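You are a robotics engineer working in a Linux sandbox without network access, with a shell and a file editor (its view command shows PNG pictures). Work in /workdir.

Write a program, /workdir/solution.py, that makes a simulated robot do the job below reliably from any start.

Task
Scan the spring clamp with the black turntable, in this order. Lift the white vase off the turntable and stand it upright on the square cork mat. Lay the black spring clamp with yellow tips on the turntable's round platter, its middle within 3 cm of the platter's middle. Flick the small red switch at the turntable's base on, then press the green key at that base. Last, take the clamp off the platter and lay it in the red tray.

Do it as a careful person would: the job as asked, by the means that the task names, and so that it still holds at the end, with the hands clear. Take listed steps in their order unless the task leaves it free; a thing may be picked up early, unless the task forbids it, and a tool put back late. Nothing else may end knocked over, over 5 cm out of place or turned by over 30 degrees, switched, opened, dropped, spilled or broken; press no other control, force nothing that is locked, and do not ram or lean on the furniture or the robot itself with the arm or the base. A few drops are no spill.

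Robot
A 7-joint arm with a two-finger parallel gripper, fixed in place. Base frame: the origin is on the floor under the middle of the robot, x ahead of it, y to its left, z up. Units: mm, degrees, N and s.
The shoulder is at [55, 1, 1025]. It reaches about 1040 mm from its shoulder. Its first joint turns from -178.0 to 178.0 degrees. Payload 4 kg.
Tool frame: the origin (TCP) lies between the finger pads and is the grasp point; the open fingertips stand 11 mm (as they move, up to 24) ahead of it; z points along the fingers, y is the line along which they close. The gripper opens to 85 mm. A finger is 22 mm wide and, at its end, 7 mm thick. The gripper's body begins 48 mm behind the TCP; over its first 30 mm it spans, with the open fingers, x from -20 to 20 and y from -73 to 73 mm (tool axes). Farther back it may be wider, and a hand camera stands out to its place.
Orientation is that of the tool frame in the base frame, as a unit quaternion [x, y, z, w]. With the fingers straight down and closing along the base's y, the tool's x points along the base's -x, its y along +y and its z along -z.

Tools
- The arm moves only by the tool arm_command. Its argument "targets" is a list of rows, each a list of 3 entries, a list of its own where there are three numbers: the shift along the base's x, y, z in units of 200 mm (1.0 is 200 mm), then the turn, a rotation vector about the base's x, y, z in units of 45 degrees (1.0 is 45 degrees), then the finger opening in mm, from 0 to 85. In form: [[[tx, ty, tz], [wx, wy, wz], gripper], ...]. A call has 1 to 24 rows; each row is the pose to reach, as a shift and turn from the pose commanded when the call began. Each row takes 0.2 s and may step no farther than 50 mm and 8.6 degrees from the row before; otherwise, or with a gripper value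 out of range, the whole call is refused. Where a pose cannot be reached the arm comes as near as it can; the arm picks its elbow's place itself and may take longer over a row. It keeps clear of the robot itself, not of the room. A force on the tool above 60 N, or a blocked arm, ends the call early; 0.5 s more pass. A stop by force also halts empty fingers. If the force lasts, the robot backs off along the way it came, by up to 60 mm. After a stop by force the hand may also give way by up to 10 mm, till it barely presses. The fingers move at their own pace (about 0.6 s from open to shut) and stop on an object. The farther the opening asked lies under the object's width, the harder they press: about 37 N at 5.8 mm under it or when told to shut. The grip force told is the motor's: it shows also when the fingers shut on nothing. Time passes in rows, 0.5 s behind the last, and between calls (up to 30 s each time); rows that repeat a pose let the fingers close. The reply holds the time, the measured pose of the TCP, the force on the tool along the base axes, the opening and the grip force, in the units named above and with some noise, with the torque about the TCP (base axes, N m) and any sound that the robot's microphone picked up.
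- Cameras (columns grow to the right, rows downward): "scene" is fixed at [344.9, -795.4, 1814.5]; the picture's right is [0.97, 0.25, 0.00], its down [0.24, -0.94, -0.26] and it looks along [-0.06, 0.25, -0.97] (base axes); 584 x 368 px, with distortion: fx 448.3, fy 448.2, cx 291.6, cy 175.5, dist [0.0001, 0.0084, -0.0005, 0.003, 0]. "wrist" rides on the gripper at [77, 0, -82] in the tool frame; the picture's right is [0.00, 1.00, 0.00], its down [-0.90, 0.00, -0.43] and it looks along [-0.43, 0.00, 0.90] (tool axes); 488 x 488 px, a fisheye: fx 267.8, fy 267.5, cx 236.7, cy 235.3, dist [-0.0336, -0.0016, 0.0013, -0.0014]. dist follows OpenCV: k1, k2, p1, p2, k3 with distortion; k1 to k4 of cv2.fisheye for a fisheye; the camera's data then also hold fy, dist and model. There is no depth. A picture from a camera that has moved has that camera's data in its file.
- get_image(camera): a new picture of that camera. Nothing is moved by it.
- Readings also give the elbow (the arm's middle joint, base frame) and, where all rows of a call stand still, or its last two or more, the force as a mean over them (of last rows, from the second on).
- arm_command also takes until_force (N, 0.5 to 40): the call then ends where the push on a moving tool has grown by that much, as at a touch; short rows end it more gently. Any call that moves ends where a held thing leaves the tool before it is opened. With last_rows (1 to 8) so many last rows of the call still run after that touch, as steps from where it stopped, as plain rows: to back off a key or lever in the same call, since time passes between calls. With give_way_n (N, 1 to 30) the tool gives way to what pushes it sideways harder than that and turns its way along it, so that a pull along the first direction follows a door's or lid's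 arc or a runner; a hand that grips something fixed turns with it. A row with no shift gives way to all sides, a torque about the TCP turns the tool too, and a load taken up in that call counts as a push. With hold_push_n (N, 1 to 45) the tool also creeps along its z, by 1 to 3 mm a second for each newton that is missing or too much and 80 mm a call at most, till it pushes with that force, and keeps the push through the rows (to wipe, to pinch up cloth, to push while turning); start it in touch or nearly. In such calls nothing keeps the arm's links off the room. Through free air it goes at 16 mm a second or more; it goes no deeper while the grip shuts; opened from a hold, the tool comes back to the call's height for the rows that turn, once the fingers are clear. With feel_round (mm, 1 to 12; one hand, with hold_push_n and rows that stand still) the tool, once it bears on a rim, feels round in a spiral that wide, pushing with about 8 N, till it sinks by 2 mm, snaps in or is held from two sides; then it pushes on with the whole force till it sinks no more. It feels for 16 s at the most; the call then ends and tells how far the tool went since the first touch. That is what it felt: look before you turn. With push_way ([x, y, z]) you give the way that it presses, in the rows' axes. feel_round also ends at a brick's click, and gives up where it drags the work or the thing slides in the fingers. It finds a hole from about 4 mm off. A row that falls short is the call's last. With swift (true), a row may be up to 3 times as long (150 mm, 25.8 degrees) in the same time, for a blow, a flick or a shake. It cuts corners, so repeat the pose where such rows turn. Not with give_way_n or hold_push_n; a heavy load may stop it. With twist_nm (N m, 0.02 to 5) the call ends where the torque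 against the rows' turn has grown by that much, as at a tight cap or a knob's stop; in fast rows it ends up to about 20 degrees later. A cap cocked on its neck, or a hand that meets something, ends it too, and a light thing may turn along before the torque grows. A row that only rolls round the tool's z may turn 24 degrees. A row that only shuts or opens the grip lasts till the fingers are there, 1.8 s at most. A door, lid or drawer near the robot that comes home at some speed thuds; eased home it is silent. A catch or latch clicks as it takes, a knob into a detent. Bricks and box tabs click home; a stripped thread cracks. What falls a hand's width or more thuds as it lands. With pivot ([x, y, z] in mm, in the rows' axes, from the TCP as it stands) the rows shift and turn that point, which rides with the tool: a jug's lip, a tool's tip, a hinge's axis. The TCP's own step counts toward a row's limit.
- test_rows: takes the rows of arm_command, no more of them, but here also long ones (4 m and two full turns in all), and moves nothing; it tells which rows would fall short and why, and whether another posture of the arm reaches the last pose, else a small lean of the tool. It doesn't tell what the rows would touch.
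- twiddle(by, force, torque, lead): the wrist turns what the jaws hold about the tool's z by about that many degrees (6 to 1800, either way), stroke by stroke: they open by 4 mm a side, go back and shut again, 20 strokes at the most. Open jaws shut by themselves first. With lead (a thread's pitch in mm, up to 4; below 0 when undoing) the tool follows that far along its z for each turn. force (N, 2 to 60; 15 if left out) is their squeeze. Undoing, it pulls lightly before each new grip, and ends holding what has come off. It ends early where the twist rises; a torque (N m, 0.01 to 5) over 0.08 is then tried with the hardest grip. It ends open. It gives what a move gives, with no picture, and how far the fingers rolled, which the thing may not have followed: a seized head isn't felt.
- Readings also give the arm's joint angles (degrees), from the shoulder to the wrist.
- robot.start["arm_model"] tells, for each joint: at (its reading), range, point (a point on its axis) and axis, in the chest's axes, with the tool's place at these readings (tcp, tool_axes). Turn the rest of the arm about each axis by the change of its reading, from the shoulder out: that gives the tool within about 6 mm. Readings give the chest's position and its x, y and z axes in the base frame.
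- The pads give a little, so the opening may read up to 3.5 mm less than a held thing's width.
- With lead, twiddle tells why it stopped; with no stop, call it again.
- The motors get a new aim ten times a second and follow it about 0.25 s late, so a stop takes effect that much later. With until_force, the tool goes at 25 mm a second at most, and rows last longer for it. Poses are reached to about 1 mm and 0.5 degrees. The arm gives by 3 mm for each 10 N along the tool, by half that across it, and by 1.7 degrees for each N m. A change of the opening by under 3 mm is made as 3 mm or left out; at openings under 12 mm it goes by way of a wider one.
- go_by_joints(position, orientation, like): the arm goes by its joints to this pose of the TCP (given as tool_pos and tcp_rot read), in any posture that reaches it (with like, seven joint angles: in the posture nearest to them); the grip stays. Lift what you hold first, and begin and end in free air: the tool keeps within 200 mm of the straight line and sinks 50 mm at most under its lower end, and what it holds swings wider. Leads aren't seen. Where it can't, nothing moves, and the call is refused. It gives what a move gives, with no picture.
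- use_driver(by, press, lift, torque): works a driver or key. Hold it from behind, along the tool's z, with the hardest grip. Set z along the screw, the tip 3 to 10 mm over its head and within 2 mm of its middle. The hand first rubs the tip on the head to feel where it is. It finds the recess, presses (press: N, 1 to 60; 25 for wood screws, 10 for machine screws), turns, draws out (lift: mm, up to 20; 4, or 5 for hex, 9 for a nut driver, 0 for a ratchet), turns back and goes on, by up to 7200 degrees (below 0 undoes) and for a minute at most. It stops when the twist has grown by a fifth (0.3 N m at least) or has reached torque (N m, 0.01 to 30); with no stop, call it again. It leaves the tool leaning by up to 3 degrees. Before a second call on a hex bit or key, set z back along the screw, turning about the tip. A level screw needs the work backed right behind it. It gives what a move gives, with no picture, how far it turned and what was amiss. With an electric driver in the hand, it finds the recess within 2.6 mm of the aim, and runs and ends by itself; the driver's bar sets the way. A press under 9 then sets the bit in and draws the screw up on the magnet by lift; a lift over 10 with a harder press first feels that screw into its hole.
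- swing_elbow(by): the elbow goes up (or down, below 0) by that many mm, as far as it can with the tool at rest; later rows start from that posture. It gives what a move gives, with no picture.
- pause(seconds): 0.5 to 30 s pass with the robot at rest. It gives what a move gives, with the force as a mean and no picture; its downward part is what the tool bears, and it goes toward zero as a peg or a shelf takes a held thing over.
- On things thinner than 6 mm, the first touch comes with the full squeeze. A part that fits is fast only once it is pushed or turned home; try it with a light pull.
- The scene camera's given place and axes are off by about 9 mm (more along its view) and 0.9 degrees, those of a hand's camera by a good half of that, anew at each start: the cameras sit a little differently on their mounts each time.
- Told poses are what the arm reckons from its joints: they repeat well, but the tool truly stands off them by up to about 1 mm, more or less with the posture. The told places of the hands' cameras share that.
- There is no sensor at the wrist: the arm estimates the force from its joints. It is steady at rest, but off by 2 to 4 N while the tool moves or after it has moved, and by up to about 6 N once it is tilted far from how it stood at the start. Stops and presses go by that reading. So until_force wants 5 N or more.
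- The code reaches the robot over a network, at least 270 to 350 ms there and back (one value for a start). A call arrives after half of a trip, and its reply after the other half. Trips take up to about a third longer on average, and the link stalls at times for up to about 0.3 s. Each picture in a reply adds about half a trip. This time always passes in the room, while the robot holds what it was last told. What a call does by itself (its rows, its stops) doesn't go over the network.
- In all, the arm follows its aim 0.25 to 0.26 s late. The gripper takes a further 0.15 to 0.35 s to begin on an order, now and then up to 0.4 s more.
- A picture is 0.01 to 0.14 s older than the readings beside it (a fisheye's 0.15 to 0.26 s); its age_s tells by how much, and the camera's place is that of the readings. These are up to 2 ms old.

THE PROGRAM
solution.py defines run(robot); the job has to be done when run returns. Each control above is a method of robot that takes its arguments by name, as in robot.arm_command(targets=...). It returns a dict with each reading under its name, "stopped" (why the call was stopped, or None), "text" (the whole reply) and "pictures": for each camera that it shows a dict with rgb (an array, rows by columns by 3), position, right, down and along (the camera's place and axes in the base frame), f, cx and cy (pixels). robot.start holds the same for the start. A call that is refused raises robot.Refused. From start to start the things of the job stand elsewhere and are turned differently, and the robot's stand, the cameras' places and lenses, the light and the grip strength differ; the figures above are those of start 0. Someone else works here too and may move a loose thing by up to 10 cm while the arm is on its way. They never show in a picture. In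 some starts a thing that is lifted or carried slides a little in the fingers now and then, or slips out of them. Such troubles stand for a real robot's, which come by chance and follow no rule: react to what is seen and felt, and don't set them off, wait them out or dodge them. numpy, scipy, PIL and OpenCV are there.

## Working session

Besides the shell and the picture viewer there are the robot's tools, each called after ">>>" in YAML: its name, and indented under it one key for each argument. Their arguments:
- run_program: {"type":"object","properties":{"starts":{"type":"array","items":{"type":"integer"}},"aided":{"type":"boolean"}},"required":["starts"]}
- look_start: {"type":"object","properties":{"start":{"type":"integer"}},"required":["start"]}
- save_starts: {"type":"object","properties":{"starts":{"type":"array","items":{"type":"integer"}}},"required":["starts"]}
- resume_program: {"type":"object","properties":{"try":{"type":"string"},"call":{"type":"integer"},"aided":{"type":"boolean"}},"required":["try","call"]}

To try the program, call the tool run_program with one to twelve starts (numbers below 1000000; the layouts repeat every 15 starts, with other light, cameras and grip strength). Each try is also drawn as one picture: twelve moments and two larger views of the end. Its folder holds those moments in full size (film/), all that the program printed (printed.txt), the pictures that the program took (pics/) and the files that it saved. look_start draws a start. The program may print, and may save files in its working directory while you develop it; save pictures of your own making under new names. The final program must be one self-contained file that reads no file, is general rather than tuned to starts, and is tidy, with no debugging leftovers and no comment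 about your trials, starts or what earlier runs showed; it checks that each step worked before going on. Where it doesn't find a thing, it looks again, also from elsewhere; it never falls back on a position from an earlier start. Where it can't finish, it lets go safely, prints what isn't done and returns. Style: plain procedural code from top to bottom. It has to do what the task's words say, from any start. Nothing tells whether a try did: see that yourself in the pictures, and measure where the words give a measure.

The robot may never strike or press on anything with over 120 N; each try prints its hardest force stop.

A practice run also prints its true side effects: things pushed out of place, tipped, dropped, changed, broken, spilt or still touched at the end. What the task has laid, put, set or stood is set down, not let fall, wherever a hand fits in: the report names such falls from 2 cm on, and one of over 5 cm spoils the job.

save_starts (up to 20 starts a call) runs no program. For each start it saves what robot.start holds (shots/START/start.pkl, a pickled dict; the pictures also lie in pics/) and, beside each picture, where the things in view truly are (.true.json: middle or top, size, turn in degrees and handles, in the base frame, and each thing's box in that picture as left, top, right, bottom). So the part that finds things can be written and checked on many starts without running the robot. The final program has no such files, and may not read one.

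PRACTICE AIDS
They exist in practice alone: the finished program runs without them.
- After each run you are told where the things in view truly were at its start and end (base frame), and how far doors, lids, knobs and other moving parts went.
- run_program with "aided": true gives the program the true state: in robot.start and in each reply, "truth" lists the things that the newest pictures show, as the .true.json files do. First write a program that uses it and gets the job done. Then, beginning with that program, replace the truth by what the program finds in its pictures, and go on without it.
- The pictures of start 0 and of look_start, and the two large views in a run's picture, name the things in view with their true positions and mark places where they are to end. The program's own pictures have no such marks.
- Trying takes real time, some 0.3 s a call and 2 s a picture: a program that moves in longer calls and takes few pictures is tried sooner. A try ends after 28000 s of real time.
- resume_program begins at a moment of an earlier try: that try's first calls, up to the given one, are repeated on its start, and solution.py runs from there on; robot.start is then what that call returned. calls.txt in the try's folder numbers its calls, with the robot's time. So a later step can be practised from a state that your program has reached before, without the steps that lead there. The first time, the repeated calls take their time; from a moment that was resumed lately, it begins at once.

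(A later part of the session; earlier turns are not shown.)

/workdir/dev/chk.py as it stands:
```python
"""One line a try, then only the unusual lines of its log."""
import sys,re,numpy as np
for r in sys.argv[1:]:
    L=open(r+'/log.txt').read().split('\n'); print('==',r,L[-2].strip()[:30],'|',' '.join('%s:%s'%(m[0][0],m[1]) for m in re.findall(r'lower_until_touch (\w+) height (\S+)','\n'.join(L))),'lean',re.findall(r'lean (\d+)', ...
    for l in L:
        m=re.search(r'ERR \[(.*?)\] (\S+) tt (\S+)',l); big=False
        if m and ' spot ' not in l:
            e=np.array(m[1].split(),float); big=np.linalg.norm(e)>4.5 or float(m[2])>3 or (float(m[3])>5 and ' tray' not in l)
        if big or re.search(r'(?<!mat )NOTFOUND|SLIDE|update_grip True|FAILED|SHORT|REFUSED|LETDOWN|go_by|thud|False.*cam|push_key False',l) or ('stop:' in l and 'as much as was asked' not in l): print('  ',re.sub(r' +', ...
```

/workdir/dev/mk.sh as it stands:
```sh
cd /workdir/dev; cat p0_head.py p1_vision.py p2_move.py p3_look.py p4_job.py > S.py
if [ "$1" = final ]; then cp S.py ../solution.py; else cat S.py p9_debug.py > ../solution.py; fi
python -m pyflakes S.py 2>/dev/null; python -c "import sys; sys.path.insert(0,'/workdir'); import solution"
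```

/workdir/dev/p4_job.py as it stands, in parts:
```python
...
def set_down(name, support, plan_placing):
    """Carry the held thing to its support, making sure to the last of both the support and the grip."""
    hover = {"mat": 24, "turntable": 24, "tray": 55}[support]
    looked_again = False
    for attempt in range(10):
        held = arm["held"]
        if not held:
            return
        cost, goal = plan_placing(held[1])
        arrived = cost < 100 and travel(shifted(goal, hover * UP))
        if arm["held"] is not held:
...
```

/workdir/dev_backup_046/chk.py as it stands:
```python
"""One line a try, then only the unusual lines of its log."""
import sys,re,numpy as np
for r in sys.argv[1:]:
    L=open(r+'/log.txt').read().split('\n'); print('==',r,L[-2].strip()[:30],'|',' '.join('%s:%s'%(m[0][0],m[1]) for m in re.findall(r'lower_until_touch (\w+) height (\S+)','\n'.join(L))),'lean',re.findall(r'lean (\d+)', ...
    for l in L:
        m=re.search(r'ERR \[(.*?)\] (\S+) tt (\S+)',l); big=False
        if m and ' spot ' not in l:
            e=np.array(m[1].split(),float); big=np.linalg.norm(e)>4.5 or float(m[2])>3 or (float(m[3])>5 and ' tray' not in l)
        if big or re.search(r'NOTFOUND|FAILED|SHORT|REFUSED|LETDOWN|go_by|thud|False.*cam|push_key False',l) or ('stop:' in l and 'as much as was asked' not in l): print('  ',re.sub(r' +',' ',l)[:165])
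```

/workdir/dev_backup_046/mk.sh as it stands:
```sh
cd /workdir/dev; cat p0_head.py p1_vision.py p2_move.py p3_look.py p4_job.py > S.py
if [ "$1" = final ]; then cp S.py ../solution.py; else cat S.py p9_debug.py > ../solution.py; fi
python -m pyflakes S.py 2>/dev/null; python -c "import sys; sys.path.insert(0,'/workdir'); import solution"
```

>>> run_program:
  starts: [39,43,44,45]
  aided: true

```text
start 39: the program ran to its end; ended at 267 s after 133 calls; force stops 0; side effects: none; picture: runs/047_start39/film.png
truly, at the start (base frame, mm): plaster vase model middle [822.0, 101.0, 837.0], turned 133.0 degrees; cork box liner middle [419.0, -175.0, 725.0], turned 7.0 degrees; spring clamp middle [543.0, -91.0, 732.0], turned -45.0 degrees; scanner platter top [771.0, 106.0, 787.0], turned -135.0 degrees; scanner turntable power switch middle [739.0, 262.0, 742.0], turned to -0.0 degrees (shut 0.0, open 50.0); scanner turntable scan key middle [622.0, 135.0, 748.0], slid to -0.0 (shut 0.0, open 4.0); reject tray middle [607.0, -298.0, 737.0], turned -146.0 degrees; scanner turntable platter middle [771.0, 106.0, 782.0], turned to 0.0 degrees (shut 0.0, open 360.0); scanner turntable middle [771.0, 106.0, 747.0], turned -135.0 degrees
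truly, at the end (base frame, mm): plaster vase model middle [409.0, -183.0, 780.0], turned 85.0 degrees; cork box liner middle [419.0, -175.0, 725.0], turned 7.0 degrees; spring clamp middle [596.0, -278.0, 736.0], turned 34.0 degrees; scanner platter top [771.0, 106.0, 787.0], turned -135.0 degrees; scanner turntable power switch middle [739.0, 262.0, 753.0], turned to 50.0 degrees (shut 0.0, open 50.0); scanner turntable scan key middle [622.0, 135.0, 748.0], slid to -0.0 (shut 0.0, open 4.0); reject tray middle [607.0, -298.0, 737.0], turned -146.0 degrees
truly, parts that move: scanner turntable power switch turns from 0 (shut) to 50 (open) degrees: -0 at the start, -0 to 50 on the way, 50 at the end; scanner turntable scan key slides from 0 (shut) to 4 (open) mm: -0 at the start, -0 to 4 on the way, -0 at the end; scanner turntable platter turns from 0 (shut) to 360 (open) degrees: 0 at the start, -0.3 to 0 on the way, -0 at the end; laser welder emergency stop slides from 0 (shut) to 8 (open) mm: 0 at the start, 0 to 0 on the way, 0 at the end
Done: the vase stands on the mat, the clamp was scanned and lies in the tray.

start 43: the program ran to its end; ended at 219 s after 116 calls; force stops 0; side effects: none; picture: runs/047_start43/film.png
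truly, at the start (base frame, mm): plaster vase model middle [549.0, -597.0, 837.0], turned 17.0 degrees; cork box liner middle [94.0, -512.0, 725.0], turned 42.0 degrees; spring clamp middle [310.0, -476.0, 732.0], turned -90.0 degrees; scanner platter top [520.0, -570.0, 787.0], turned 180.0 degrees; scanner turntable power switch middle [608.0, -438.0, 742.0], turned to -0.0 degrees (shut 0.0, open 50.0); scanner turntable scan key middle [435.0, -444.0, 748.0], slid to -0.0 (shut 0.0, open 4.0); reject tray middle [280.0, -740.0, 737.0], turned 119.0 degrees
truly, at the end (base frame, mm): plaster vase model middle [95.0, -512.0, 780.0], turned 8.0 degrees; cork box liner middle [94.0, -512.0, 725.0], turned 42.0 degrees; spring clamp middle [298.0, -726.0, 736.0], turned -60.0 degrees; scanner platter top [520.0, -570.0, 787.0], turned -179.0 degrees; scanner turntable power switch middle [608.0, -438.0, 753.0], turned to 50.0 degrees (shut 0.0, open 50.0); scanner turntable scan key middle [435.0, -444.0, 748.0], slid to -0.0 (shut 0.0, open 4.0); reject tray middle [280.0, -740.0, 737.0], turned 119.0 degrees
truly, parts that move: scanner turntable power switch turns from 0 (shut) to 50 (open) degrees: -0 at the start, -0 to 50 on the way, 50 at the end; scanner turntable scan key slides from 0 (shut) to 4 (open) mm: -0 at the start, -0 to 4 on the way, -0 at the end; scanner turntable platter turns from 0 (shut) to 360 (open) degrees: 0 at the start, 0 to 0.7 on the way, 0.6 at the end; laser welder emergency stop slides from 0 (shut) to 8 (open) mm: 0 at the start, 0 to 0 on the way, 0 at the end
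Done: the vase stands on the mat, the clamp was scanned and lies in the tray.

start 44: the program ran to its end; ended at 226 s after 117 calls; force stops 0; side effects: none; picture: runs/047_start44/film.png
truly, at the start (base frame, mm): plaster vase model middle [559.0, -605.0, 837.0], turned -77.0 degrees; cork box liner middle [102.0, -470.0, 725.0], turned -111.0 degrees; spring clamp middle [220.0, -568.0, 732.0], turned -90.0 degrees; scanner platter top [520.0, -570.0, 787.0], turned 180.0 degrees; scanner turntable power switch middle [608.0, -438.0, 742.0], turned to -0.0 degrees (shut 0.0, open 50.0); scanner turntable scan key middle [435.0, -444.0, 748.0], slid to -0.0 (shut 0.0, open 4.0); reject tray middle [300.0, -750.0, 737.0], turned 180.0 degrees
truly, at the end (base frame, mm): plaster vase model middle [99.0, -468.0, 780.0], turned -87.0 degrees; cork box liner middle [102.0, -470.0, 725.0], turned -111.0 degrees; spring clamp middle [305.0, -740.0, 736.0], turned -10.0 degrees; scanner platter top [520.0, -570.0, 787.0], turned 179.0 degrees; scanner turntable power switch middle [608.0, -438.0, 753.0], turned to 50.0 degrees (shut 0.0, open 50.0); scanner turntable scan key middle [435.0, -444.0, 748.0], slid to -0.0 (shut 0.0, open 4.0); reject tray middle [300.0, -750.0, 737.0], turned 180.0 degrees
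truly, parts that move: scanner turntable power switch turns from 0 (shut) to 50 (open) degrees: -0 at the start, -0 to 50 on the way, 50 at the end; scanner turntable scan key slides from 0 (shut) to 4 (open) mm: -0 at the start, -0 to 4 on the way, -0 at the end; scanner turntable platter turns from 0 (shut) to 360 (open) degrees: 0 at the start, -0.6 to 0 on the way, -0.6 at the end; laser welder emergency stop slides from 0 (shut) to 8 (open) mm: 0 at the start, 0 to 0 on the way, 0 at the end
Done: the vase stands on the mat, the clamp was scanned and lies in the tray.

start 45: the program ran to its end; ended at 222 s after 114 calls; force stops 0; side effects: none; picture: runs/047_start45/film.png
truly, at the start (base frame, mm): plaster vase model middle [526.0, -714.0, 837.0], turned 50.0 degrees; cork box liner middle [196.0, -596.0, 725.0], turned 82.0 degrees; spring clamp middle [325.0, -656.0, 732.0], turned -90.0 degrees; scanner platter top [520.0, -670.0, 787.0], turned 180.0 degrees; scanner turntable power switch middle [608.0, -538.0, 742.0], turned to -0.0 degrees (shut 0.0, open 50.0); scanner turntable scan key middle [435.0, -544.0, 748.0], slid to -0.0 (shut 0.0, open 4.0); reject tray middle [109.0, -852.0, 737.0], turned 28.0 degrees
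truly, at the end (base frame, mm): plaster vase model middle [181.0, -590.0, 780.0], turned -8.0 degrees; cork box liner middle [196.0, -596.0, 725.0], turned 82.0 degrees; spring clamp middle [127.0, -881.0, 736.0], turned -130.0 degrees; scanner platter top [520.0, -671.0, 787.0], turned 179.0 degrees; scanner turntable power switch middle [609.0, -539.0, 753.0], turned to 50.0 degrees (shut 0.0, open 50.0); scanner turntable scan key middle [436.0, -544.0, 748.0], slid to -0.0 (shut 0.0, open 4.0); reject tray middle [110.0, -849.0, 737.0], turned 28.0 degrees
truly, parts that move: scanner turntable power switch turns from 0 (shut) to 50 (open) degrees: -0 at the start, -0 to 50 on the way, 50 at the end; scanner turntable scan key slides from 0 (shut) to 4 (open) mm: -0 at the start, -0 to 4 on the way, -0 at the end; scanner turntable platter turns from 0 (shut) to 360 (open) degrees: 0 at the start, -0.8 to 0 on the way, -0.7 at the end; laser welder emergency stop slides from 0 (shut) to 8 (open) mm: 0 at the start, 0 to 0 on the way, 0 at the end
Done: the vase stands on the mat, the clamp was scanned and lies in the tray.
```

```bash
cd /workdir && python dev/chk.py runs/047_*
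```

```text
== runs/047_start39 266.6  END cpu 19 | v:-0.2 c:1.5 c:1.2 lean ['0'] cal ['[0.5 0.8 0.3] 0.0'] room ['197'] elbow 1062
    46.3 update vase NOTFOUND q[1. 0.04] [822.4 100.9 787.3] yaw 2 tilt 0 ERR [ 95.4 -12.1 0.3] 0.0 tt 0
    48.5 pick vase FAILED w 85.2 f 0.1
    176.0 POSTURE go_by_joints [ 47. 45. 2. 61. 50. 80. -103.]
    259.1 POSTURE go_by_joints [-30. -5. -2. 115. -0. 55. 1.]
== runs/047_start43 218.9  END cpu 17 | v:-0.2 c:0.2 c:0.6 lean ['2'] cal ['[ 0.7 -0.1  0.2] 0.1'] room ['51'] elbow 1164
== runs/047_start44 226.1  END cpu 22 | v:-0.2 c:0.0 c:-3.6 lean ['4'] cal ['[-0.6  0.2 -0. ] 0.0'] room ['37'] elbow 1102
== runs/047_start45 221.8  END cpu 21 | v:-0.1 c:-0.2 c:-12.1 lean ['10'] cal ['[-0.7 -0.2  0.7] 0.0'] room ['18'] elbow 1126
    199.9 update_grip False [ 107.7 -870.6 793.3] yaw -132 tilt 10 ERR [ 0.9 -3.2 -0.7] 0.2 tt 10 q[0.25 0.74] w 59.2
```

```bash
cd /workdir && sed -i 's/hover = {"mat": 24,/hover = {"mat": 28,/' dev/p4_job.py && sh dev/mk.sh && cat dev/p8_slip.py >> solution.py && echo '_OPEN = 3; _SLIPS = [0.05, 0.3, 0.45, 0.6, 0.75, 0.9]' >> solution.py && python -c "import solution"
```

```text
(no output)
```

>>> run_program:
  starts: [4,39,13,7]
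  aided: true

```text
start 4: the program ran to its end; ended at 739 s after 402 calls; force stops 0; side effects: scan model tipped; picture: runs/048_start4/film.png
truly, at the start (base frame, mm): plaster vase model middle [599.0, 504.0, 837.0], turned 22.0 degrees; cork box liner middle [505.0, 165.0, 725.0], turned -144.0 degrees; spring clamp middle [588.0, 343.0, 732.0], turned 0.0 degrees; scanner platter top [570.0, 520.0, 787.0], turned -90.0 degrees; scanner turntable power switch middle [437.0, 608.0, 742.0], turned to -0.0 degrees (shut 0.0, open 50.0); scanner turntable scan key middle [444.0, 435.0, 748.0], slid to -0.0 (shut 0.0, open 4.0); reject tray middle [758.0, 160.0, 737.0], turned -145.0 degrees; scanner turntable platter middle [570.0, 520.0, 782.0], turned to 0.0 degrees (shut 0.0, open 360.0); scanner turntable middle [570.0, 520.0, 747.0], turned -90.0 degrees
truly, at the end (base frame, mm): plaster vase model middle [599.0, 249.0, 749.0], turned -72.0 degrees; cork box liner middle [507.0, 167.0, 725.0], turned -144.0 degrees; spring clamp middle [584.0, 328.0, 732.0], turned -6.0 degrees; scanner platter top [570.0, 520.0, 787.0], turned -84.0 degrees; scanner turntable power switch middle [437.0, 608.0, 742.0], turned to -0.0 degrees (shut 0.0, open 50.0); scanner turntable scan key middle [444.0, 435.0, 748.0], slid to -0.0 (shut 0.0, open 4.0); reject tray middle [758.0, 160.0, 737.0], turned -145.0 degrees; scanner turntable platter middle [570.0, 520.0, 782.0], turned to 6.4 degrees (shut 0.0, open 360.0); scanner turntable middle [570.0, 520.0, 747.0], turned -90.0 degrees
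truly, parts that move: scanner turntable power switch turns from 0 (shut) to 50 (open) degrees: -0 at the start, -0 to -0 on the way, -0 at the end; scanner turntable scan key slides from 0 (shut) to 4 (open) mm: -0 at the start, -0 to -0 on the way, -0 at the end; scanner turntable platter turns from 0 (shut) to 360 (open) degrees: 0 at the start, -0.3 to 8.2 on the way, 6.4 at the end; laser welder emergency stop slides from 0 (shut) to 8 (open) mm: 0 at the start, 0 to 0 on the way, 0 at the end
slip at 0.05 then [501.  168.6 729.8] yaw -32 tilt 0 ERR [-2.   1.6 -0.2] 0.0 tt 0 mat [502.8 165.8 719.8] yaw 35 tilt 0 ERR [-2.2  0.8 -0.2] 0.6 tt 0
slip at 0.3 then [496.8 164.3 729.8] yaw -54 tilt 0 ERR [-2.2  1.3 -0.2] 0.0 tt 0 mat [503.4 166.1 719.8] yaw 35 tilt 0 ERR [-2.6  1.1 -0.2] 0.6 tt 0
slip at 0.45 then [499.8 169.1 729.8] yaw 8 tilt 0 ERR [-2.2  1.1 -0.2] 0.0 tt 0 mat [504.4 166.8 719.8] yaw 35 tilt 0 ERR [-1.6  0.8 -0.2] 0.5 tt 0
slip at 0.6 then [505.7 165.6 729.8] yaw 37 tilt 0 ERR [-1.3  1.6 -0.2] 0.0 tt 0 mat [505.  167.3 719.8] yaw 36 tilt 0 ERR [-2.   1.3 -0.2] 0.5 tt 0
Stopped: row 1 steps farther than a row can; nothing moved.  Not done: test.

start 39: the program ran to its end; ended at 886 s after 474 calls; force stops 0; side effects: scan model tipped; box liner tipped; scan model on the floor; box liner on the floor; box liner was pushed out of place; box liner was dropped, not set down; picture: runs/048_start39/film.png
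truly, at the start (base frame, mm): plaster vase model middle [822.0, 101.0, 837.0], turned 133.0 degrees; cork box liner middle [419.0, -175.0, 725.0], turned 7.0 degrees; spring clamp middle [543.0, -91.0, 732.0], turned -45.0 degrees; scanner platter top [771.0, 106.0, 787.0], turned -135.0 degrees; scanner turntable power switch middle [739.0, 262.0, 742.0], turned to -0.0 degrees (shut 0.0, open 50.0); scanner turntable scan key middle [622.0, 135.0, 748.0], slid to -0.0 (shut 0.0, open 4.0); reject tray middle [607.0, -298.0, 737.0], turned -146.0 degrees; scanner turntable platter middle [771.0, 106.0, 782.0], turned to 0.0 degrees (shut 0.0, open 360.0); scanner turntable middle [771.0, 106.0, 747.0], turned -135.0 degrees
truly, at the end (base frame, mm): cork box liner middle [150.0, -835.0, 50.0], turned -108.0 degrees; spring clamp middle [546.0, -81.0, 732.0], turned -39.0 degrees; scanner platter top [771.0, 106.0, 787.0], turned -161.0 degrees; scanner turntable power switch middle [739.0, 262.0, 742.0], turned to -0.0 degrees (shut 0.0, open 50.0); scanner turntable scan key middle [622.0, 135.0, 748.0], slid to -0.0 (shut 0.0, open 4.0); reject tray middle [607.0, -298.0, 737.0], turned -146.0 degrees
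truly, parts that move: scanner turntable power switch turns from 0 (shut) to 50 (open) degrees: -0 at the start, -0 to -0 on the way, -0 at the end; scanner turntable scan key slides from 0 (shut) to 4 (open) mm: -0 at the start, -0 to -0 on the way, -0 at the end; scanner turntable platter turns from 0 (shut) to 360 (open) degrees: 0 at the start, -27.4 to 0 on the way, -26.4 at the end; laser welder emergency stop slides from 0 (shut) to 8 (open) mm: 0 at the start, 0 to 0 on the way, 0 at the end
slip at 0.05 then [ 411.9 -173.5  730.3] yaw -46 tilt 0 ERR [ 0.9 -0.5  0.3] 0.0 tt 0 mat [ 420.1 -174.6  720.3] yaw 6 tilt 0 ERR [1.1 0.4 0.3] 0.6 tt 0
slip at 0.3 then [ 410.8 -182.5  730.3] yaw -126 tilt 0 ERR [0.8 0.5 0.3] 0.0 tt 0 mat [ 420.7 -174.1  720.3] yaw 6 tilt 0 ERR [ 0.7 -0.1  0.3] 0.7 tt 0
slip at 0.45 then [ 409.9 -182.4  730.3] yaw -124 tilt 0 ERR [ 0.9 -0.4  0.3] 0.0 tt 0 mat [ 419.6 -174.5  720.3] yaw 6 tilt 0 ERR [ 0.6 -0.5  0.3] 0.5 tt 0
slip at 0.6 then [ 409.6 -179.2  730.3] yaw -89 tilt 0 ERR [ 0.6 -0.2  0.3] 0.0 tt 0 mat [ 419.8 -174.5  720.3] yaw 6 tilt 0 ERR [0.8 0.5 0.3] 0.5 tt 0
Stopped: the vase cannot be made out.  Not done: test.

start 13: the program ran to its end; ended at 737 s after 414 calls; force stops 0; side effects: none; picture: runs/048_start13/film.png
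truly, at the start (base frame, mm): plaster vase model middle [549.0, -597.0, 837.0], turned 17.0 degrees; cork box liner middle [94.0, -512.0, 725.0], turned 42.0 degrees; spring clamp middle [310.0, -475.0, 732.0], turned -90.0 degrees; scanner platter top [520.0, -570.0, 787.0], turned -180.0 degrees; scanner turntable power switch middle [608.0, -437.0, 742.0], turned to -0.0 degrees (shut 0.0, open 50.0); scanner turntable scan key middle [435.0, -444.0, 748.0], slid to -0.0 (shut 0.0, open 4.0); reject tray middle [280.0, -740.0, 737.0], turned 119.0 degrees; scanner turntable platter middle [520.0, -570.0, 782.0], turned to 0.0 degrees (shut 0.0, open 360.0); scanner turntable middle [520.0, -570.0, 747.0], turned -180.0 degrees
truly, at the end (base frame, mm): plaster vase model middle [97.0, -514.0, 780.0], turned 60.0 degrees; cork box liner middle [95.0, -512.0, 725.0], turned 43.0 degrees; spring clamp middle [309.0, -474.0, 732.0], turned -94.0 degrees; scanner platter top [520.0, -570.0, 787.0], turned 178.0 degrees; scanner turntable power switch middle [608.0, -437.0, 742.0], turned to -0.0 degrees (shut 0.0, open 50.0); scanner turntable scan key middle [435.0, -444.0, 748.0], slid to -0.0 (shut 0.0, open 4.0); reject tray middle [274.0, -768.0, 737.0], turned 121.0 degrees
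truly, parts that move: scanner turntable power switch turns from 0 (shut) to 50 (open) degrees: -0 at the start, -0 to -0 on the way, -0 at the end; scanner turntable scan key slides from 0 (shut) to 4 (open) mm: -0 at the start, -0 to -0 on the way, -0 at the end; scanner turntable platter turns from 0 (shut) to 360 (open) degrees: 0 at the start, -2.6 to 0 on the way, -1.9 at the end; laser welder emergency stop slides from 0 (shut) to 8 (open) mm: 0 at the start, 0 to 0 on the way, 0 at the end
slip at 0.05 then [  95.2 -511.   730.2] yaw -3 tilt 0 ERR [0.2 0.  0.2] 0.0 tt 0 mat [  94.3 -511.9  720.2] yaw 42 tilt 0 ERR [0.3 0.1 0.2] 0.2 tt 0
slip at 0.3 then [  92.6 -511.1  730.2] yaw 150 tilt 0 ERR [ 0.6 -0.1  0.2] 0.0 tt 0 mat [  94.2 -511.9  720.2] yaw 42 tilt 0 ERR [0.2 0.1 0.2] 0.2 tt 0
slip at 0.45 then [  96.3 -513.4  730.2] yaw -148 tilt 0 ERR [ 0.3 -0.4  0.2] 0.0 tt 0 mat [  94.3 -512.3  720.2] yaw 42 tilt 0 ERR [0.3 0.7 0.2] 0.1 tt 0
slip at 0.6 then [  92.4 -512.   730.2] yaw -101 tilt 0 ERR [0.4 0.  0.2] 0.0 tt 0 mat [  94.2 -511.4  720.2] yaw 42 tilt 0 ERR [0.2 1.6 0.2] 0.1 tt 0
slip at 0.75 then [  93.2 -513.3  730.2] yaw -27 tilt 0 ERR [ 0.2 -0.3  0.2] 0.0 tt 0 mat [  92.1 -510.7  720.2] yaw 43 tilt 0 ERR [-0.9  1.3  0.2] 0.1 tt 0
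slip at 0.9 then [  97.1 -513.7  730.2] yaw -33 tilt 0 ERR [0.1 0.3 0.2] 0.0 tt 0 mat [  95.7 -512.2  720.2] yaw 43 tilt 0 ERR [ 0.7 -0.2  0.2] 0.4 tt 0
Stopped: end of test.  Not done: test.

start 7: the program ran to its end; ended at 620 s after 356 calls; force stops 0; side effects: none; picture: runs/048_start7/film.png
truly, at the start (base frame, mm): plaster vase model middle [574.0, 476.0, 837.0], turned -129.0 degrees; cork box liner middle [445.0, 84.0, 725.0], turned 110.0 degrees; spring clamp middle [463.0, 220.0, 732.0], turned 0.0 degrees; scanner platter top [520.0, 470.0, 787.0], turned -90.0 degrees; scanner turntable power switch middle [387.0, 558.0, 742.0], turned to -0.0 degrees (shut 0.0, open 50.0); scanner turntable scan key middle [394.0, 385.0, 748.0], slid to -0.0 (shut 0.0, open 4.0); reject tray middle [706.0, 210.0, 737.0], turned 24.0 degrees; scanner turntable platter middle [520.0, 470.0, 782.0], turned to 0.0 degrees (shut 0.0, open 360.0); scanner turntable middle [520.0, 470.0, 747.0], turned -90.0 degrees
truly, at the end (base frame, mm): plaster vase model middle [576.0, 476.0, 837.0], turned -152.0 degrees; cork box liner middle [417.0, 58.0, 725.0], turned 108.0 degrees; spring clamp middle [463.0, 221.0, 732.0], turned 0.0 degrees; scanner platter top [520.0, 470.0, 787.0], turned -109.0 degrees; scanner turntable power switch middle [387.0, 558.0, 742.0], turned to -0.0 degrees (shut 0.0, open 50.0); scanner turntable scan key middle [394.0, 385.0, 748.0], slid to -0.0 (shut 0.0, open 4.0); reject tray middle [706.0, 210.0, 737.0], turned 24.0 degrees; scanner turntable platter middle [520.0, 470.0, 782.0], turned to -18.9 degrees (shut 0.0, open 360.0); scanner turntable middle [520.0, 470.0, 747.0], turned -90.0 degrees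; scanner turntable cord middle [725.0, 473.0, 730.0]; scanner turntable plug middle [830.0, 470.0, 732.0], turned -90.0 degrees
truly, parts that move: scanner turntable power switch turns from 0 (shut) to 50 (open) degrees: -0 at the start, -0 to -0 on the way, -0 at the end; scanner turntable scan key slides from 0 (shut) to 4 (open) mm: -0 at the start, -0 to -0 on the way, -0 at the end; scanner turntable platter turns from 0 (shut) to 360 (open) degrees: 0 at the start, -19.1 to 0 on the way, -18.9 at the end; laser welder emergency stop slides from 0 (shut) to 8 (open) mm: 0 at the start, 0 to 0 on the way, 0 at the end
slip at 0.05 then [431.3  68.5 730.6] yaw -43 tilt 0 ERR [ 1.3 -1.5  0.6] 0.0 tt 0 mat [446.4  84.2 720.6] yaw 19 tilt 0 ERR [1.4 0.2 0.6] 1.2 tt 0
slip at 0.3 then [442.1  70.4 730.6] yaw -35 tilt 0 ERR [ 2.1 -0.6  0.6] 0.0 tt 0 mat [445.1  83.5 720.6] yaw 19 tilt 0 ERR [ 0.1 -0.5  0.6] 0.6 tt 0
slip at 0.45 then [443.4  67.2 730.6] yaw -48 tilt 0 ERR [ 1.4 -0.8  0.6] 0.0 tt 0 mat [445.1  83.5 720.6] yaw 19 tilt 0 ERR [0.1 0.5 0.6] 0.6 tt 0
slip at 0.6 then [447.   65.9 730.6] yaw -97 tilt 0 ERR [ 2.  -1.1  0.6] 0.0 tt 0 mat [446.1  82.5 720.6] yaw 20 tilt 0 ERR [ 2.1 -0.5  0.6] 0.3 tt 0
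Stopped: row 1 steps farther than a row can; nothing moved.  Not done: test.
```

```bash
cd /workdir && cp runs/031_start117/solution.py solution.py; for r in runs/048_*; do echo == $r; grep -E "SLIPTEST|SLIDE|LETDOWN|lower_until|update_grip True|thud|FAILED w|locate vase.*tt [1-9]|REFUSED|left the" $r/log.txt | sed 's/  */ /g' | cut -c1-170; done
```

```text
== runs/048_start13
 56.8 SLIPTEST 0.05 [ 509. -602. 847.] 58.4
 58.7 catch_vase SLIDE w 58.4 f 32.0 [ 509. -602. 847.] [ 529.7 -610.5 787.2] yaw 27 tilt 1 ERR [-0.2 -0.9 0.2] 0.0 tt 0
 89.7 lower_until_touch vase height -0.2 lean 0 force [ 1.6 1.4 -1. ]
 143.8 lower_until_touch vase height 0.1 lean 0 force [ 0.8 2.6 -1. ]
 158.5 pick vase FAILED w 85.1 f 0.1
 186.4 SLIPTEST 0.3 [ 350. -575. 809.] 0.0
 195.4 let_down LETDOWN vase
 195.4 catch_vase SLIDE w 85.1 f 0.0 [ 292. -551. 874.] [ 352. -577.3 720.2] yaw 9 tilt 0 ERR [-168. -20.3 -66.8] 0.0 tt 0
 197.7 locate vase [ 286. -616.5 760.8] yaw -5 tilt 102 ERR [0.4 1. 1.3] 0.0 tt 101
 233.7 lower_until_touch vase height -0.0 lean 0 force [ 0.7 -0.6 3.5]
 290.4 lower_until_touch vase height 0.0 lean 0 force [-0.5 2.6 1.1]
 326.9 SLIPTEST 0.45 [ 277. -592. 799.] 50.4
 328.7 catch_vase SLIDE w 50.4 f 31.1 [ 278. -592. 799.] [ 264.8 -587. 720.3] yaw -143 tilt 1 ERR [-1.2 1.1 0.3] 0.0 tt 0
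 347.6 lower_until_touch vase height 0.1 lean 0 force [ 0.4 1.3 -1. ]
 402.9 lower_until_touch vase height 0.4 lean 0 force [-0.8 2.4 -0.7]
 442.4 SLIPTEST 0.6 [ 220. -575. 799.] 50.8
 444.3 catch_vase SLIDE w 50.8 f 32.1 [ 220. -575. 799.] [ 241.6 -584.7 720.1] yaw -78 tilt 1 ERR [0.6 0.6 0. ] 0.0 tt 0
 461.8 lower_until_touch vase height 0.2 lean 0 force [-0.3 0.8 -1.2]
 516.8 lower_until_touch vase height 0.1 lean 0 force [-0.8 1.2 0.3]
 559.1 SLIPTEST 0.75 [ 139. -540. 796.] 49.9
 561.0 catch_vase SLIDE w 49.9 f 32.3 [ 139. -540. 796.] [ 164.9 -551.2 721.1] yaw -31 tilt 1 ERR [0.9 0.4 1.1] 0.0 tt 1
 574.3 lower_until_touch vase height 1.0 lean 0 force [2.5 2.1 0.1]
 630.2 lower_until_touch vase height 0.3 lean 0 force [ 0.1 2.7 -0.5]
 675.7 SLIPTEST 0.9 [ 99. -515. 793.] 0.0
 684.8 let_down LETDOWN vase
 684.8 catch_vase SLIDE w 84.9 f 0.1 [ 44. -483. 857.] [ 102.7 -517.9 730.2] yaw 21 tilt 0 ERR [-446.3 80.1 -56.8] 0.0 tt 0
 687.7 locate vase [ 184.7 -585.7 760.8] yaw 133 tilt 102 ERR [-0.2 0.4 1.3] 0.0 tt 101
 726.3 lower_until_touch vase height 0.3 lean 0 force [0. 1.9 0.2]
== runs/048_start39
 61.9 SLIPTEST 0.05 [798. 71. 847.] 62.7
 63.8 catch_vase SLIDE w 62.7 f 27.5 [798. 71. 847.] [799.3 70.8 787.7] yaw 14 tilt 1 ERR [ 0.5 -0.1 0.7] 0.0 tt 0
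 75.2 catch_vase SLIDE w 60.9 f 27.7 [711. -33. 851.] [712.9 -38.1 789.5] yaw -2 tilt 4 ERR [ 2.8 -2.7 0.4] 0.0 tt 2
 99.0 lower_until_touch vase height 1.5 lean 0 force [ 1.1 -0.5 0. ]
 135.2 lower_until_touch vase height 24.4 lean 0 force [-1.9 -1.3 -0.5]
 139.9 let_down LETDOWN vase
 139.9 pick vase FAILED w 85.2 f 0.0
 190.9 lower_until_touch vase height 0.4 lean 0 force [-1.9 -0.3 -1.4]
 223.5 SLIPTEST 0.3 [687. -52. 804.] 49.2
 225.3 catch_vase SLIDE w 49.2 f 27.8 [687. -52. 804.] [679. -42.6 720. ] yaw -71 tilt 2 ERR [-1.4 1.1 -0.1] 0.0 tt 1
 250.4 lower_until_touch vase height -0.8 lean 0 force [ 1.2 -0.5 -0.5]
 307.4 lower_until_touch vase height 0.1 lean 0 force [-1.6 -0.3 -0.8]
 341.6 SLIPTEST 0.45 [637. -92. 795.] 50.1
 343.4 catch_vase SLIDE w 50.1 f 28.2 [637. -92. 795.] [615.2 -62. 721.3] yaw -91 tilt 13 ERR [-6.7 9.1 0. ] 0.0 tt 0
 350.8 catch_vase SLIDE w 47.7 f 26.8 [ 624. -103. 840.] [616.6 -89.7 760.9] yaw -93 tilt 2 ERR [-0.8 0.9 -0.1] 0.0 tt 3
 367.5 lower_until_touch vase height 2.1 lean 1 force [ 1.3 0. -3.1]
 372.2 let_down LETDOWN vase
 372.2 catch_vase SLIDE w 85.2 f 0.1 [ 483. -116. 868.] [ 494.6 -158.6 720.3] yaw -112 tilt 0 ERR [-121.4 -69.6 -40.7] 0.0 tt 3
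 399.8 catch_vase SLIDE w 60.3 f 26.1 [ 435. -178. 796.] [ 442. -171.9 730.5] yaw -112 tilt 2 ERR [0.8 0.1 0.5] 0.0 tt 0
 411.9 lower_until_touch vase height 0.3 lean 0 force [-1.2 -0.6 -2.8]
 467.0 lower_until_touch vase height 4.1 lean 0 force [-0.3 -0.4 -1. ]
 498.1 lower_until_touch vase height 23.4 lean 0 force [ 1.2 -0.4 0.3]
 502.8 let_down LETDOWN vase
 502.8 pick vase FAILED w 85.2 f 0.1
 511.9 pick vase FAILED w 86.1 f 0.1
 548.4 SLIPTEST 0.6 [ 526. -132. 802.] 63.6
 550.2 catch_vase SLIDE w 63.6 f 28.1 [ 526. -132. 802.] [ 532.6 -134.3 743.2] yaw -69 tilt 9 ERR [ 1.2 -0. -0.4] 0.0 tt 9
 566.5 lower_until_touch vase height -0.2 lean 0 force [ 0.8 0.5 -0.8]
 622.3 lower_until_touch vase height 2.2 lean 0 force [-0.8 -0.6 -2. ]
 664.5 SLIPTEST 0.75 [ 476. -166. 797.] 0.0
 673.1 let_down LETDOWN vase
 673.1 catch_vase SLIDE w 84.9 f 0.1 [ 465. -104. 860.] [ 476.5 -169.2 720.3] yaw -120 tilt 0 ERR [-345.5 -271.2 -66.7] 0.0 tt 0
 679.7 locate vase [ 437.8 -176.1 762.1] yaw -89 tilt 103 ERR [0.5 1.3 2. ] 0.0 tt 101
 710.8 lower_until_touch vase height 1.5 lean 102 force [ 0.4 0. -1.8]
 710.8 heard thud, thud
== runs/048_start4
 60.3 SLIPTEST 0.05 [595. 464. 846.] 0.0
 69.1 let_down LETDOWN vase
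 69.1 catch_vase SLIDE w 85.2 f 0.0 [577. 404. 910.] [595.6 467.6 786.8] yaw 22 tilt 0 ERR [ -3.4 -36.4 -0.2] 0.0 tt 0
 79.3 pick vase FAILED w 85.2 f 0.0
 122.7 lower_until_touch vase height 1.0 lean 0 force [-0.6 2.3 -0.9]
 171.3 lower_until_touch vase height -0.7 lean 0 force [-0.1 4.2 0.1]
 200.7 SLIPTEST 0.3 [585. 362. 820.] 0.0
 209.6 let_down LETDOWN vase
 209.6 catch_vase SLIDE w 85.2 f 0.1 [570. 303. 885.] [585.9 366.4 719.8] yaw 30 tilt 0 ERR [ -14.1 -138.6 -67.2] 0.0 tt 0
 215.7 locate vase [568.6 409.7 760.4] yaw 102 tilt 102 ERR [ 6.8 4.9 -16.1] 0.0 tt 79
 249.4 update_grip True [501.6 166.8 757.7] yaw -35 tilt 0 ERR [11.8 -9.4 -2.3] 0.0 tt 25 q[0.65 0.17] w 68.9
 261.9 lower_until_touch vase height -1.0 lean 0 force [-0.1 2.3 -0.3]
 311.2 lower_until_touch vase height -0.5 lean 0 force [-1.2 4.1 -0.9]
 343.9 SLIPTEST 0.45 [568. 300. 798.] 0.0
 352.6 let_down LETDOWN vase
 352.6 catch_vase SLIDE w 85.2 f 0.1 [554. 239. 863.] [569.3 303.9 719.8] yaw -20 tilt 0 ERR [ -29.7 -202.1 -67.2] 0.0 tt 0
 358.9 locate vase [582.4 339.7 760.4] yaw -131 tilt 102 ERR [ 14.5 7.5 -19.1] 0.0 tt 50
 368.1 pick vase FAILED w 73.2 f 0.1
 373.4 locate vase [577.6 329. 755.6] yaw 9 tilt 72 ERR [-1.4 2.6 2.4] 0.0 tt 50
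 406.1 update_grip True [502. 167.5 757.5] yaw 32 tilt 0 ERR [ 1.8 -2.6 5.5] 0.0 tt 23 q[0.36 0.28] w 63.1
 418.4 lower_until_touch vase height 2.4 lean 0 force [-0.1 4. -1.2]
 468.1 lower_until_touch vase height -0.7 lean 0 force [-0.4 4.2 -1. ]
 503.2 SLIPTEST 0.6 [548. 242. 800.] 60.7
 505.1 catch_vase SLIDE w 60.7 f 33.7 [548. 242. 800.] [545.5 274.5 743. ] yaw 43 tilt 41 ERR [-3.5 0.9 -1.1] 0.0 tt 38
 521.9 lower_until_touch vase height -1.1 lean 0 force [0.4 1.1 0.5]
 572.2 lower_until_touch vase height -0.6 lean 0 force [-0.4 4.4 -0.5]
 611.1 SLIPTEST 0.75 [520. 189. 795.] 0.0
 620.1 let_down LETDOWN vase
 620.1 catch_vase SLIDE w 85.2 f 0.1 [508. 126. 859.] [520.5 192.9 729.8] yaw 38 tilt 0 ERR [ -77.5 -313.1 -57.2] 0.0 tt 0
 623.2 locate vase [548.6 234.1 760.4] yaw -167 tilt 102 ERR [-1.8 -0.6 0.9] 0.0 tt 101
 674.7 REFUSED arm_command row 1 steps farther than a row can; nothing moved
 692.5 REFUSED go_by_joints it found no way there; nothing moved
 714.4 lower_until_touch vase height 0.2 lean 102 force [ 0.3 0.5 -0.1]
 719.4 let_down LETDOWN vase
== runs/048_start7
 60.4 SLIPTEST 0.05 [573. 441. 848.] 60.0
 62.3 catch_vase SLIDE w 60.0 f 41.0 [573. 441. 848.] [576.1 448.7 791.5] yaw -13 tilt 8 ERR [5.3 2.8 4. ] 0.0 tt 0
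 93.9 lower_until_touch vase height 4.7 lean 0 force [ 1.6 -1.4 1.3]
 148.6 lower_until_touch vase height 0.1 lean 0 force [ 3.7 -1.1 0. ]
 163.7 pick vase FAILED w 85.1 f 0.1
 190.6 SLIPTEST 0.3 [508. 306. 814.] 49.2
 192.5 catch_vase SLIDE w 49.2 f 41.4 [508. 306. 814.] [505.4 318.5 725. ] yaw -20 tilt 10 ERR [ 1.8 -1. 1.3] 0.0 tt 10
 213.1 lower_until_touch vase height 1.2 lean 0 force [ 1.9 -2. 2.9]
 265.9 lower_until_touch vase height 0.5 lean 0 force [ 1.4 -1.6 1.6]
 299.3 SLIPTEST 0.45 [545. 244. 797.] 48.5
 301.1 catch_vase SLIDE w 48.5 f 41.2 [545. 244. 797.] [526.4 254.9 719.9] yaw -10 tilt 2 ERR [-0.2 0.3 -0.2] 0.0 tt 0
 320.4 lower_until_touch vase height -0.9 lean 0 force [ 3.4 -1.7 0. ]
 374.1 lower_until_touch vase height 0.3 lean 0 force [ 2.7 -1.1 0. ]
 411.8 SLIPTEST 0.6 [506. 162. 800.] 0.0
 420.3 let_down LETDOWN vase
 420.3 catch_vase SLIDE w 84.7 f 0.1 [456. 200. 864.] [509.8 159.3 720.6] yaw -27 tilt 0 ERR [ -66.2 -315.7 -66.4] 0.0 tt 0
 423.4 locate vase [599.2 121.5 761.2] yaw 109 tilt 102 ERR [ 1.4 -0.6 1.6] 0.0 tt 101
 461.8 lower_until_touch vase height -4.2 lean 0 force [ 3. -0.7 0.9]
 516.0 lower_until_touch vase height 0.6 lean 0 force [ 0.9 -0.1 0.3]
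 556.9 SLIPTEST 0.75 [478. 113. 799.] 59.3
 558.7 catch_vase SLIDE w 59.3 f 41.2 [478. 113. 799.] [470.7 103.8 727.6] yaw -160 tilt 14 ERR [-0.5 -1.7 1. ] 0.0 tt 14
 575.1 REFUSED go_by_joints it found no way there; nothing moved
 587.2 REFUSED arm_command row 1 steps farther than a row can; nothing moved
 612.6 lower_until_touch vase height 2.0 lean 0 force [ 3.3 -0.4 1.3]
 617.3 let_down LETDOWN vase
```

```bash
cd /workdir && awk '$1>660 && $1<735' runs/048_start39/log.txt | sed 's/  */ /g' | cut -c1-190; echo; awk '$1>620' runs/048_start4/log.txt | sed 's/  */ /g' | cut -c1-190; echo;  awk '$1>556' runs/048_start7/log.txt | sed 's/  */ /g' | cut -c1-190; ls runs/048_start39/film
```

```text
 664.5 SLIPTEST 0.75 [ 476. -166. 797.] 0.0
 673.1 let_down LETDOWN vase
 673.1 catch_vase SLIDE w 84.9 f 0.1 [ 465. -104. 860.] [ 476.5 -169.2 720.3] yaw -120 tilt 0 ERR [-345.5 -271.2 -66.7] 0.0 tt 0
 673.1 travel FAILED [ 465. -104. 860.] [ 60 57 71 120 -17 29 -71] elbow z 1248
 676.0 travel ok [ 428. -150. 912.] [ -6 13 19 123 -10 30 11] elbow z 1434
 676.0 pic 64 wrist
 676.0 update vase NOTFOUND q[1. 0.01] [ 476.5 -169.2 720.3] yaw -120 tilt 0 ERR [ 61.5 -35.2 21.3] 0.0 tt 101
 679.7 travel ok [439. -79. 885.] [ 63 39 70 129 -8 21 -64] elbow z 1349
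 679.7 pic 65 wrist
 679.7 update vase ok q[1. 0.62] [ 437.5 -173.1 770.9] yaw -63 tilt 102 ERR [ 0.7 4.7 11.3] 0.0 tt 101
 679.7 locate vase [ 437.8 -176.1 762.1] yaw -89 tilt 103 ERR [0.5 1.3 2. ] 0.0 tt 101
 679.7 plan_grasp vase [ 414. -132. 760.] open 85.0 tilt 9 twist -40 room 12
 686.2 travel ok [ 403. -142. 849.] [-11 25 24 121 -30 38 -3] elbow z 1406
 686.2 pic 66 wrist
 686.2 update vase ok q[0.93 0.83] [ 436.4 -178.2 762.1] yaw -90 tilt 103 ERR [ 0.3 -0.3 2. ] 0.0 tt 101
 689.8 pic 67 wrist
 689.8 update vase ok q[0.9 0.67] [ 435.5 -179.2 762.1] yaw -93 tilt 103 ERR [ 1.3 -0.4 2. ] 0.0 tt 101
 698.1 pick vase ok w 63.9 f 27.8
 703.0 travel ok [ 406. -194. 798.] [ -7 38 36 115 -39 41 -31] elbow z 1355
 703.0 pic 68 wrist
 703.0 update_grip False [ 397.4 -244. 798.4] yaw -152 tilt 102 ERR [ 0.8 -1.8 2.2] 0.0 tt 100 q[0.65 0.53] w 63.9
 703.0 update mat ok q[0.59 0.97] [ 367. -203.9 720.3] yaw 31 tilt 0 ERR [-0. -0.9 0.3] 0.2 tt 0
 706.3 travel ok [ 362. -218. 799.] [-11 36 39 120 -41 40 -32] elbow z 1361
 706.3 pic 69 wrist
 706.3 update_grip False [ 345.5 -264.9 799.9] yaw -162 tilt 102 ERR [ 1.3 -2. 2.3] 0.0 tt 100 q[0.64 0.8 ] w 63.9
 706.3 update mat ok q[0.28 0.91] [ 367.7 -203.3 720.3] yaw 31 tilt 0 ERR [ 0.7 -0.3 0.3] 0.1 tt 0
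 706.3 stop: stopped in row 15: the force on the tool changed by as much as was asked; the commanded po [0.4, 0.0, -1.8] [361.1, -217.3, 771.4] 63.9
 710.8 lower_until_touch vase height 1.5 lean 102 force [ 0.4 0. -1.8]
 710.8 heard thud, thud
 718.0 travel ok [ 370. -142. 889.] [ 47 31 68 126 -6 35 -75] elbow z 1381
 718.0 pic 70 wrist
 718.0 update vase NOTFOUND q[1. 0.09] [ 344.3 -264.7 770.9] yaw -110 tilt 102 ERR [ 44.1 949.2 731.3] 0.0 tt 101
 720.6 travel ok [ 372. -112. 866.] [ 60 49 69 126 -8 35 -88] elbow z 1297
 720.6 pic 71 wrist
 720.6 update vase NOTFOUND q[1. 0.16] [ 344.3 -264.7 770.9] yaw -110 tilt 102 ERR [ 44.1 949.2 731.3] 0.0 tt 101
 720.6 pic 72 scene
 720.6 spot vase NOTFOUND [ 344.3 -264.7 770.9] yaw -110 tilt 102 ERR [ 44.1 949.2 731.3] 0.0 tt 101
 728.5 travel ok [ 559. 75. 1076.] [ 40 10 38 97 -11 50 11] elbow z 1438
 728.5 pic 73 wrist
 728.5 spot vase NOTFOUND [ 344.3 -264.7 770.9] yaw -110 tilt 102 ERR [ 44.1 949.2 731.3] 0.0 tt 101
 728.5 pic 74 scene
 728.5 spot vase NOTFOUND [ 344.3 -264.7 770.9] yaw -110 tilt 102 ERR [ 44.1 949.2 731.3] 0.0 tt 101
 734.5 travel ok [ 511. -225. 1076.] [ 16 12 53 98 -16 51 15] elbow z 1436
 734.5 pic 75 wrist
 734.5 spot vase NOTFOUND [ 344.3 -264.7 770.9] yaw -110 tilt 102 ERR [ 44.1 949.2 731.3] 0.0 tt 101
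 734.5 pic 76 scene
 734.5 spot vase NOTFOUND [ 344.3 -264.7 770.9] yaw -110 tilt 102 ERR [ 44.1 949.2 731.3] 0.0 tt 101

 620.1 let_down LETDOWN vase
 620.1 catch_vase SLIDE w 85.2 f 0.1 [508. 126. 859.] [520.5 192.9 729.8] yaw 38 tilt 0 ERR [ -77.5 -313.1 -57.2] 0.0 tt 0
 620.1 travel FAILED [508. 126. 859.] [-50 59 -62 110 9 28 79] elbow z 1246
 623.2 travel ok [461. 168. 916.] [ 20 15 -3 121 2 23 -2] elbow z 1431
 623.2 pic 64 wrist
 623.2 update vase ok q[0.63 0.83] [548.6 234.1 760.4] yaw -167 tilt 102 ERR [-1.8 -0.6 0.9] 0.0 tt 101
 623.2 update mat ok q[1. 0.98] [504.4 167.7 719.8] yaw 36 tilt 0 ERR [-2.6 0.7 -0.2] 0.4 tt 0
 623.2 update clamp ok q[1. 0.71] [579.8 307.3 719.8] yaw -8 tilt 0 ERR [-1.5 0.9 -0.2] 1.2 tt 1
 623.2 locate vase [548.6 234.1 760.4] yaw -167 tilt 102 ERR [-1.8 -0.6 0.9] 0.0 tt 101
 623.2 plan_grasp vase [598. 242. 764.] open 73 tilt 23 twist -12 room 13
 630.2 travel ok [629. 225. 846.] [ 12 67 -6 34 -10 96 -3] elbow z 1190
 630.2 pic 65 wrist
 630.2 update vase ok q[0.62 0.9 ] [549.6 234.8 760.4] yaw -165 tilt 102 ERR [-1.1 1.1 0.9] 0.0 tt 101
 633.8 pic 66 wrist
 633.8 update vase ok q[0.65 0.83] [549.3 235.7 760.4] yaw -166 tilt 102 ERR [-1.4 1.7 0.9] 0.0 tt 101
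 641.5 pick vase ok w 65.3 f 34.2
 661.7 POSTURE go_by_joints [ 59. 36. 1. 126. -81. -81. 18.]
 674.7 REFUSED arm_command row 1 steps farther than a row can; nothing moved
 692.5 REFUSED go_by_joints it found no way there; nothing moved
 692.5 POSTURE swing_elbow [ 1. 52. -47. 43. -165. -107. 130.]
 708.2 travel ok [600. 243. 792.] [ 0 75 -58 47 -144 -87 157] elbow z 1138
 710.1 stop: stopped in row 17: the force on the tool changed by as much as was asked; the commanded po [0.3, 0.5, -0.1] [600.2, 244.0, 765.1] 65.3
 714.4 lower_until_touch vase height 0.2 lean 102 force [ 0.3 0.5 -0.1]
 719.4 let_down LETDOWN vase
 721.5 SHORT ched as far as the arm can: row 4 (row 4: joint 5, 6 at its end (1 is at the shoulder); short by 5.0 mm and 2.0 degrees) [ 5. 49. -31. 30. -176. -117. 143.]
 725.1 POSTURE go_by_joints [ 13. 46. -0. 43. -16. 108. -3.]
 738.9 travel ok [ 556. 197. 1039.] [ 13 46 0 43 -16 108 -2] elbow z 1319
 738.9 END cpu 45

 556.9 SLIPTEST 0.75 [478. 113. 799.] 59.3
 558.7 pic 53 wrist
 558.7 catch_vase SLIDE w 59.3 f 41.2 [478. 113. 799.] [470.7 103.8 727.6] yaw -160 tilt 14 ERR [-0.5 -1.7 1. ] 0.0 tt 14
 558.7 travel FAILED [478. 113. 799.] [ 88 68 69 123 -51 21 -40] elbow z 1176
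 566.3 travel ok [435. 74. 828.] [ 98 78 80 129 -52 29 -60] elbow z 1103
 566.3 pic 54 wrist
 566.3 update_grip False [443. 67.6 756.4] yaw -177 tilt 0 ERR [-0.9 -1.7 1.4] 0.0 tt 1 q[0.63 0.79] w 58.3
 566.3 update mat ok q[0.36 0.95] [416.2 57.5 720.6] yaw 18 tilt 0 ERR [-0.8 -0.5 0.6] 0.5 tt 0
 575.1 REFUSED go_by_joints it found no way there; nothing moved
 575.1 POSTURE swing_elbow [ 86. 20. 45. 115. 41. 70. -138.]
 587.2 REFUSED arm_command row 1 steps farther than a row can; nothing moved
 606.8 travel ok [567. 471. 885.] [ 80 51 35 94 65 17 -130] elbow z 1288
 608.7 stop: stopped in row 15: the force on the tool changed by as much as was asked; the commanded po [3.3, -0.4, 1.3] [566.8, 471.0, 861.4] 58.3
 612.6 lower_until_touch vase height 2.0 lean 0 force [ 3.3 -0.4 1.3]
 617.3 let_down LETDOWN vase
 619.7 travel ok [ 496. 460. 1039.] [ 83 30 26 94 53 37 -108] elbow z 1389
 619.7 END cpu 42
00_0s.png
01_48s.png
02_99s.png
03_166s.png
04_258s.png
05_396s.png
06_611s.png
07_723s.png
08_775s.png
09_806s.png
10_843s.png
11_886s.png
```

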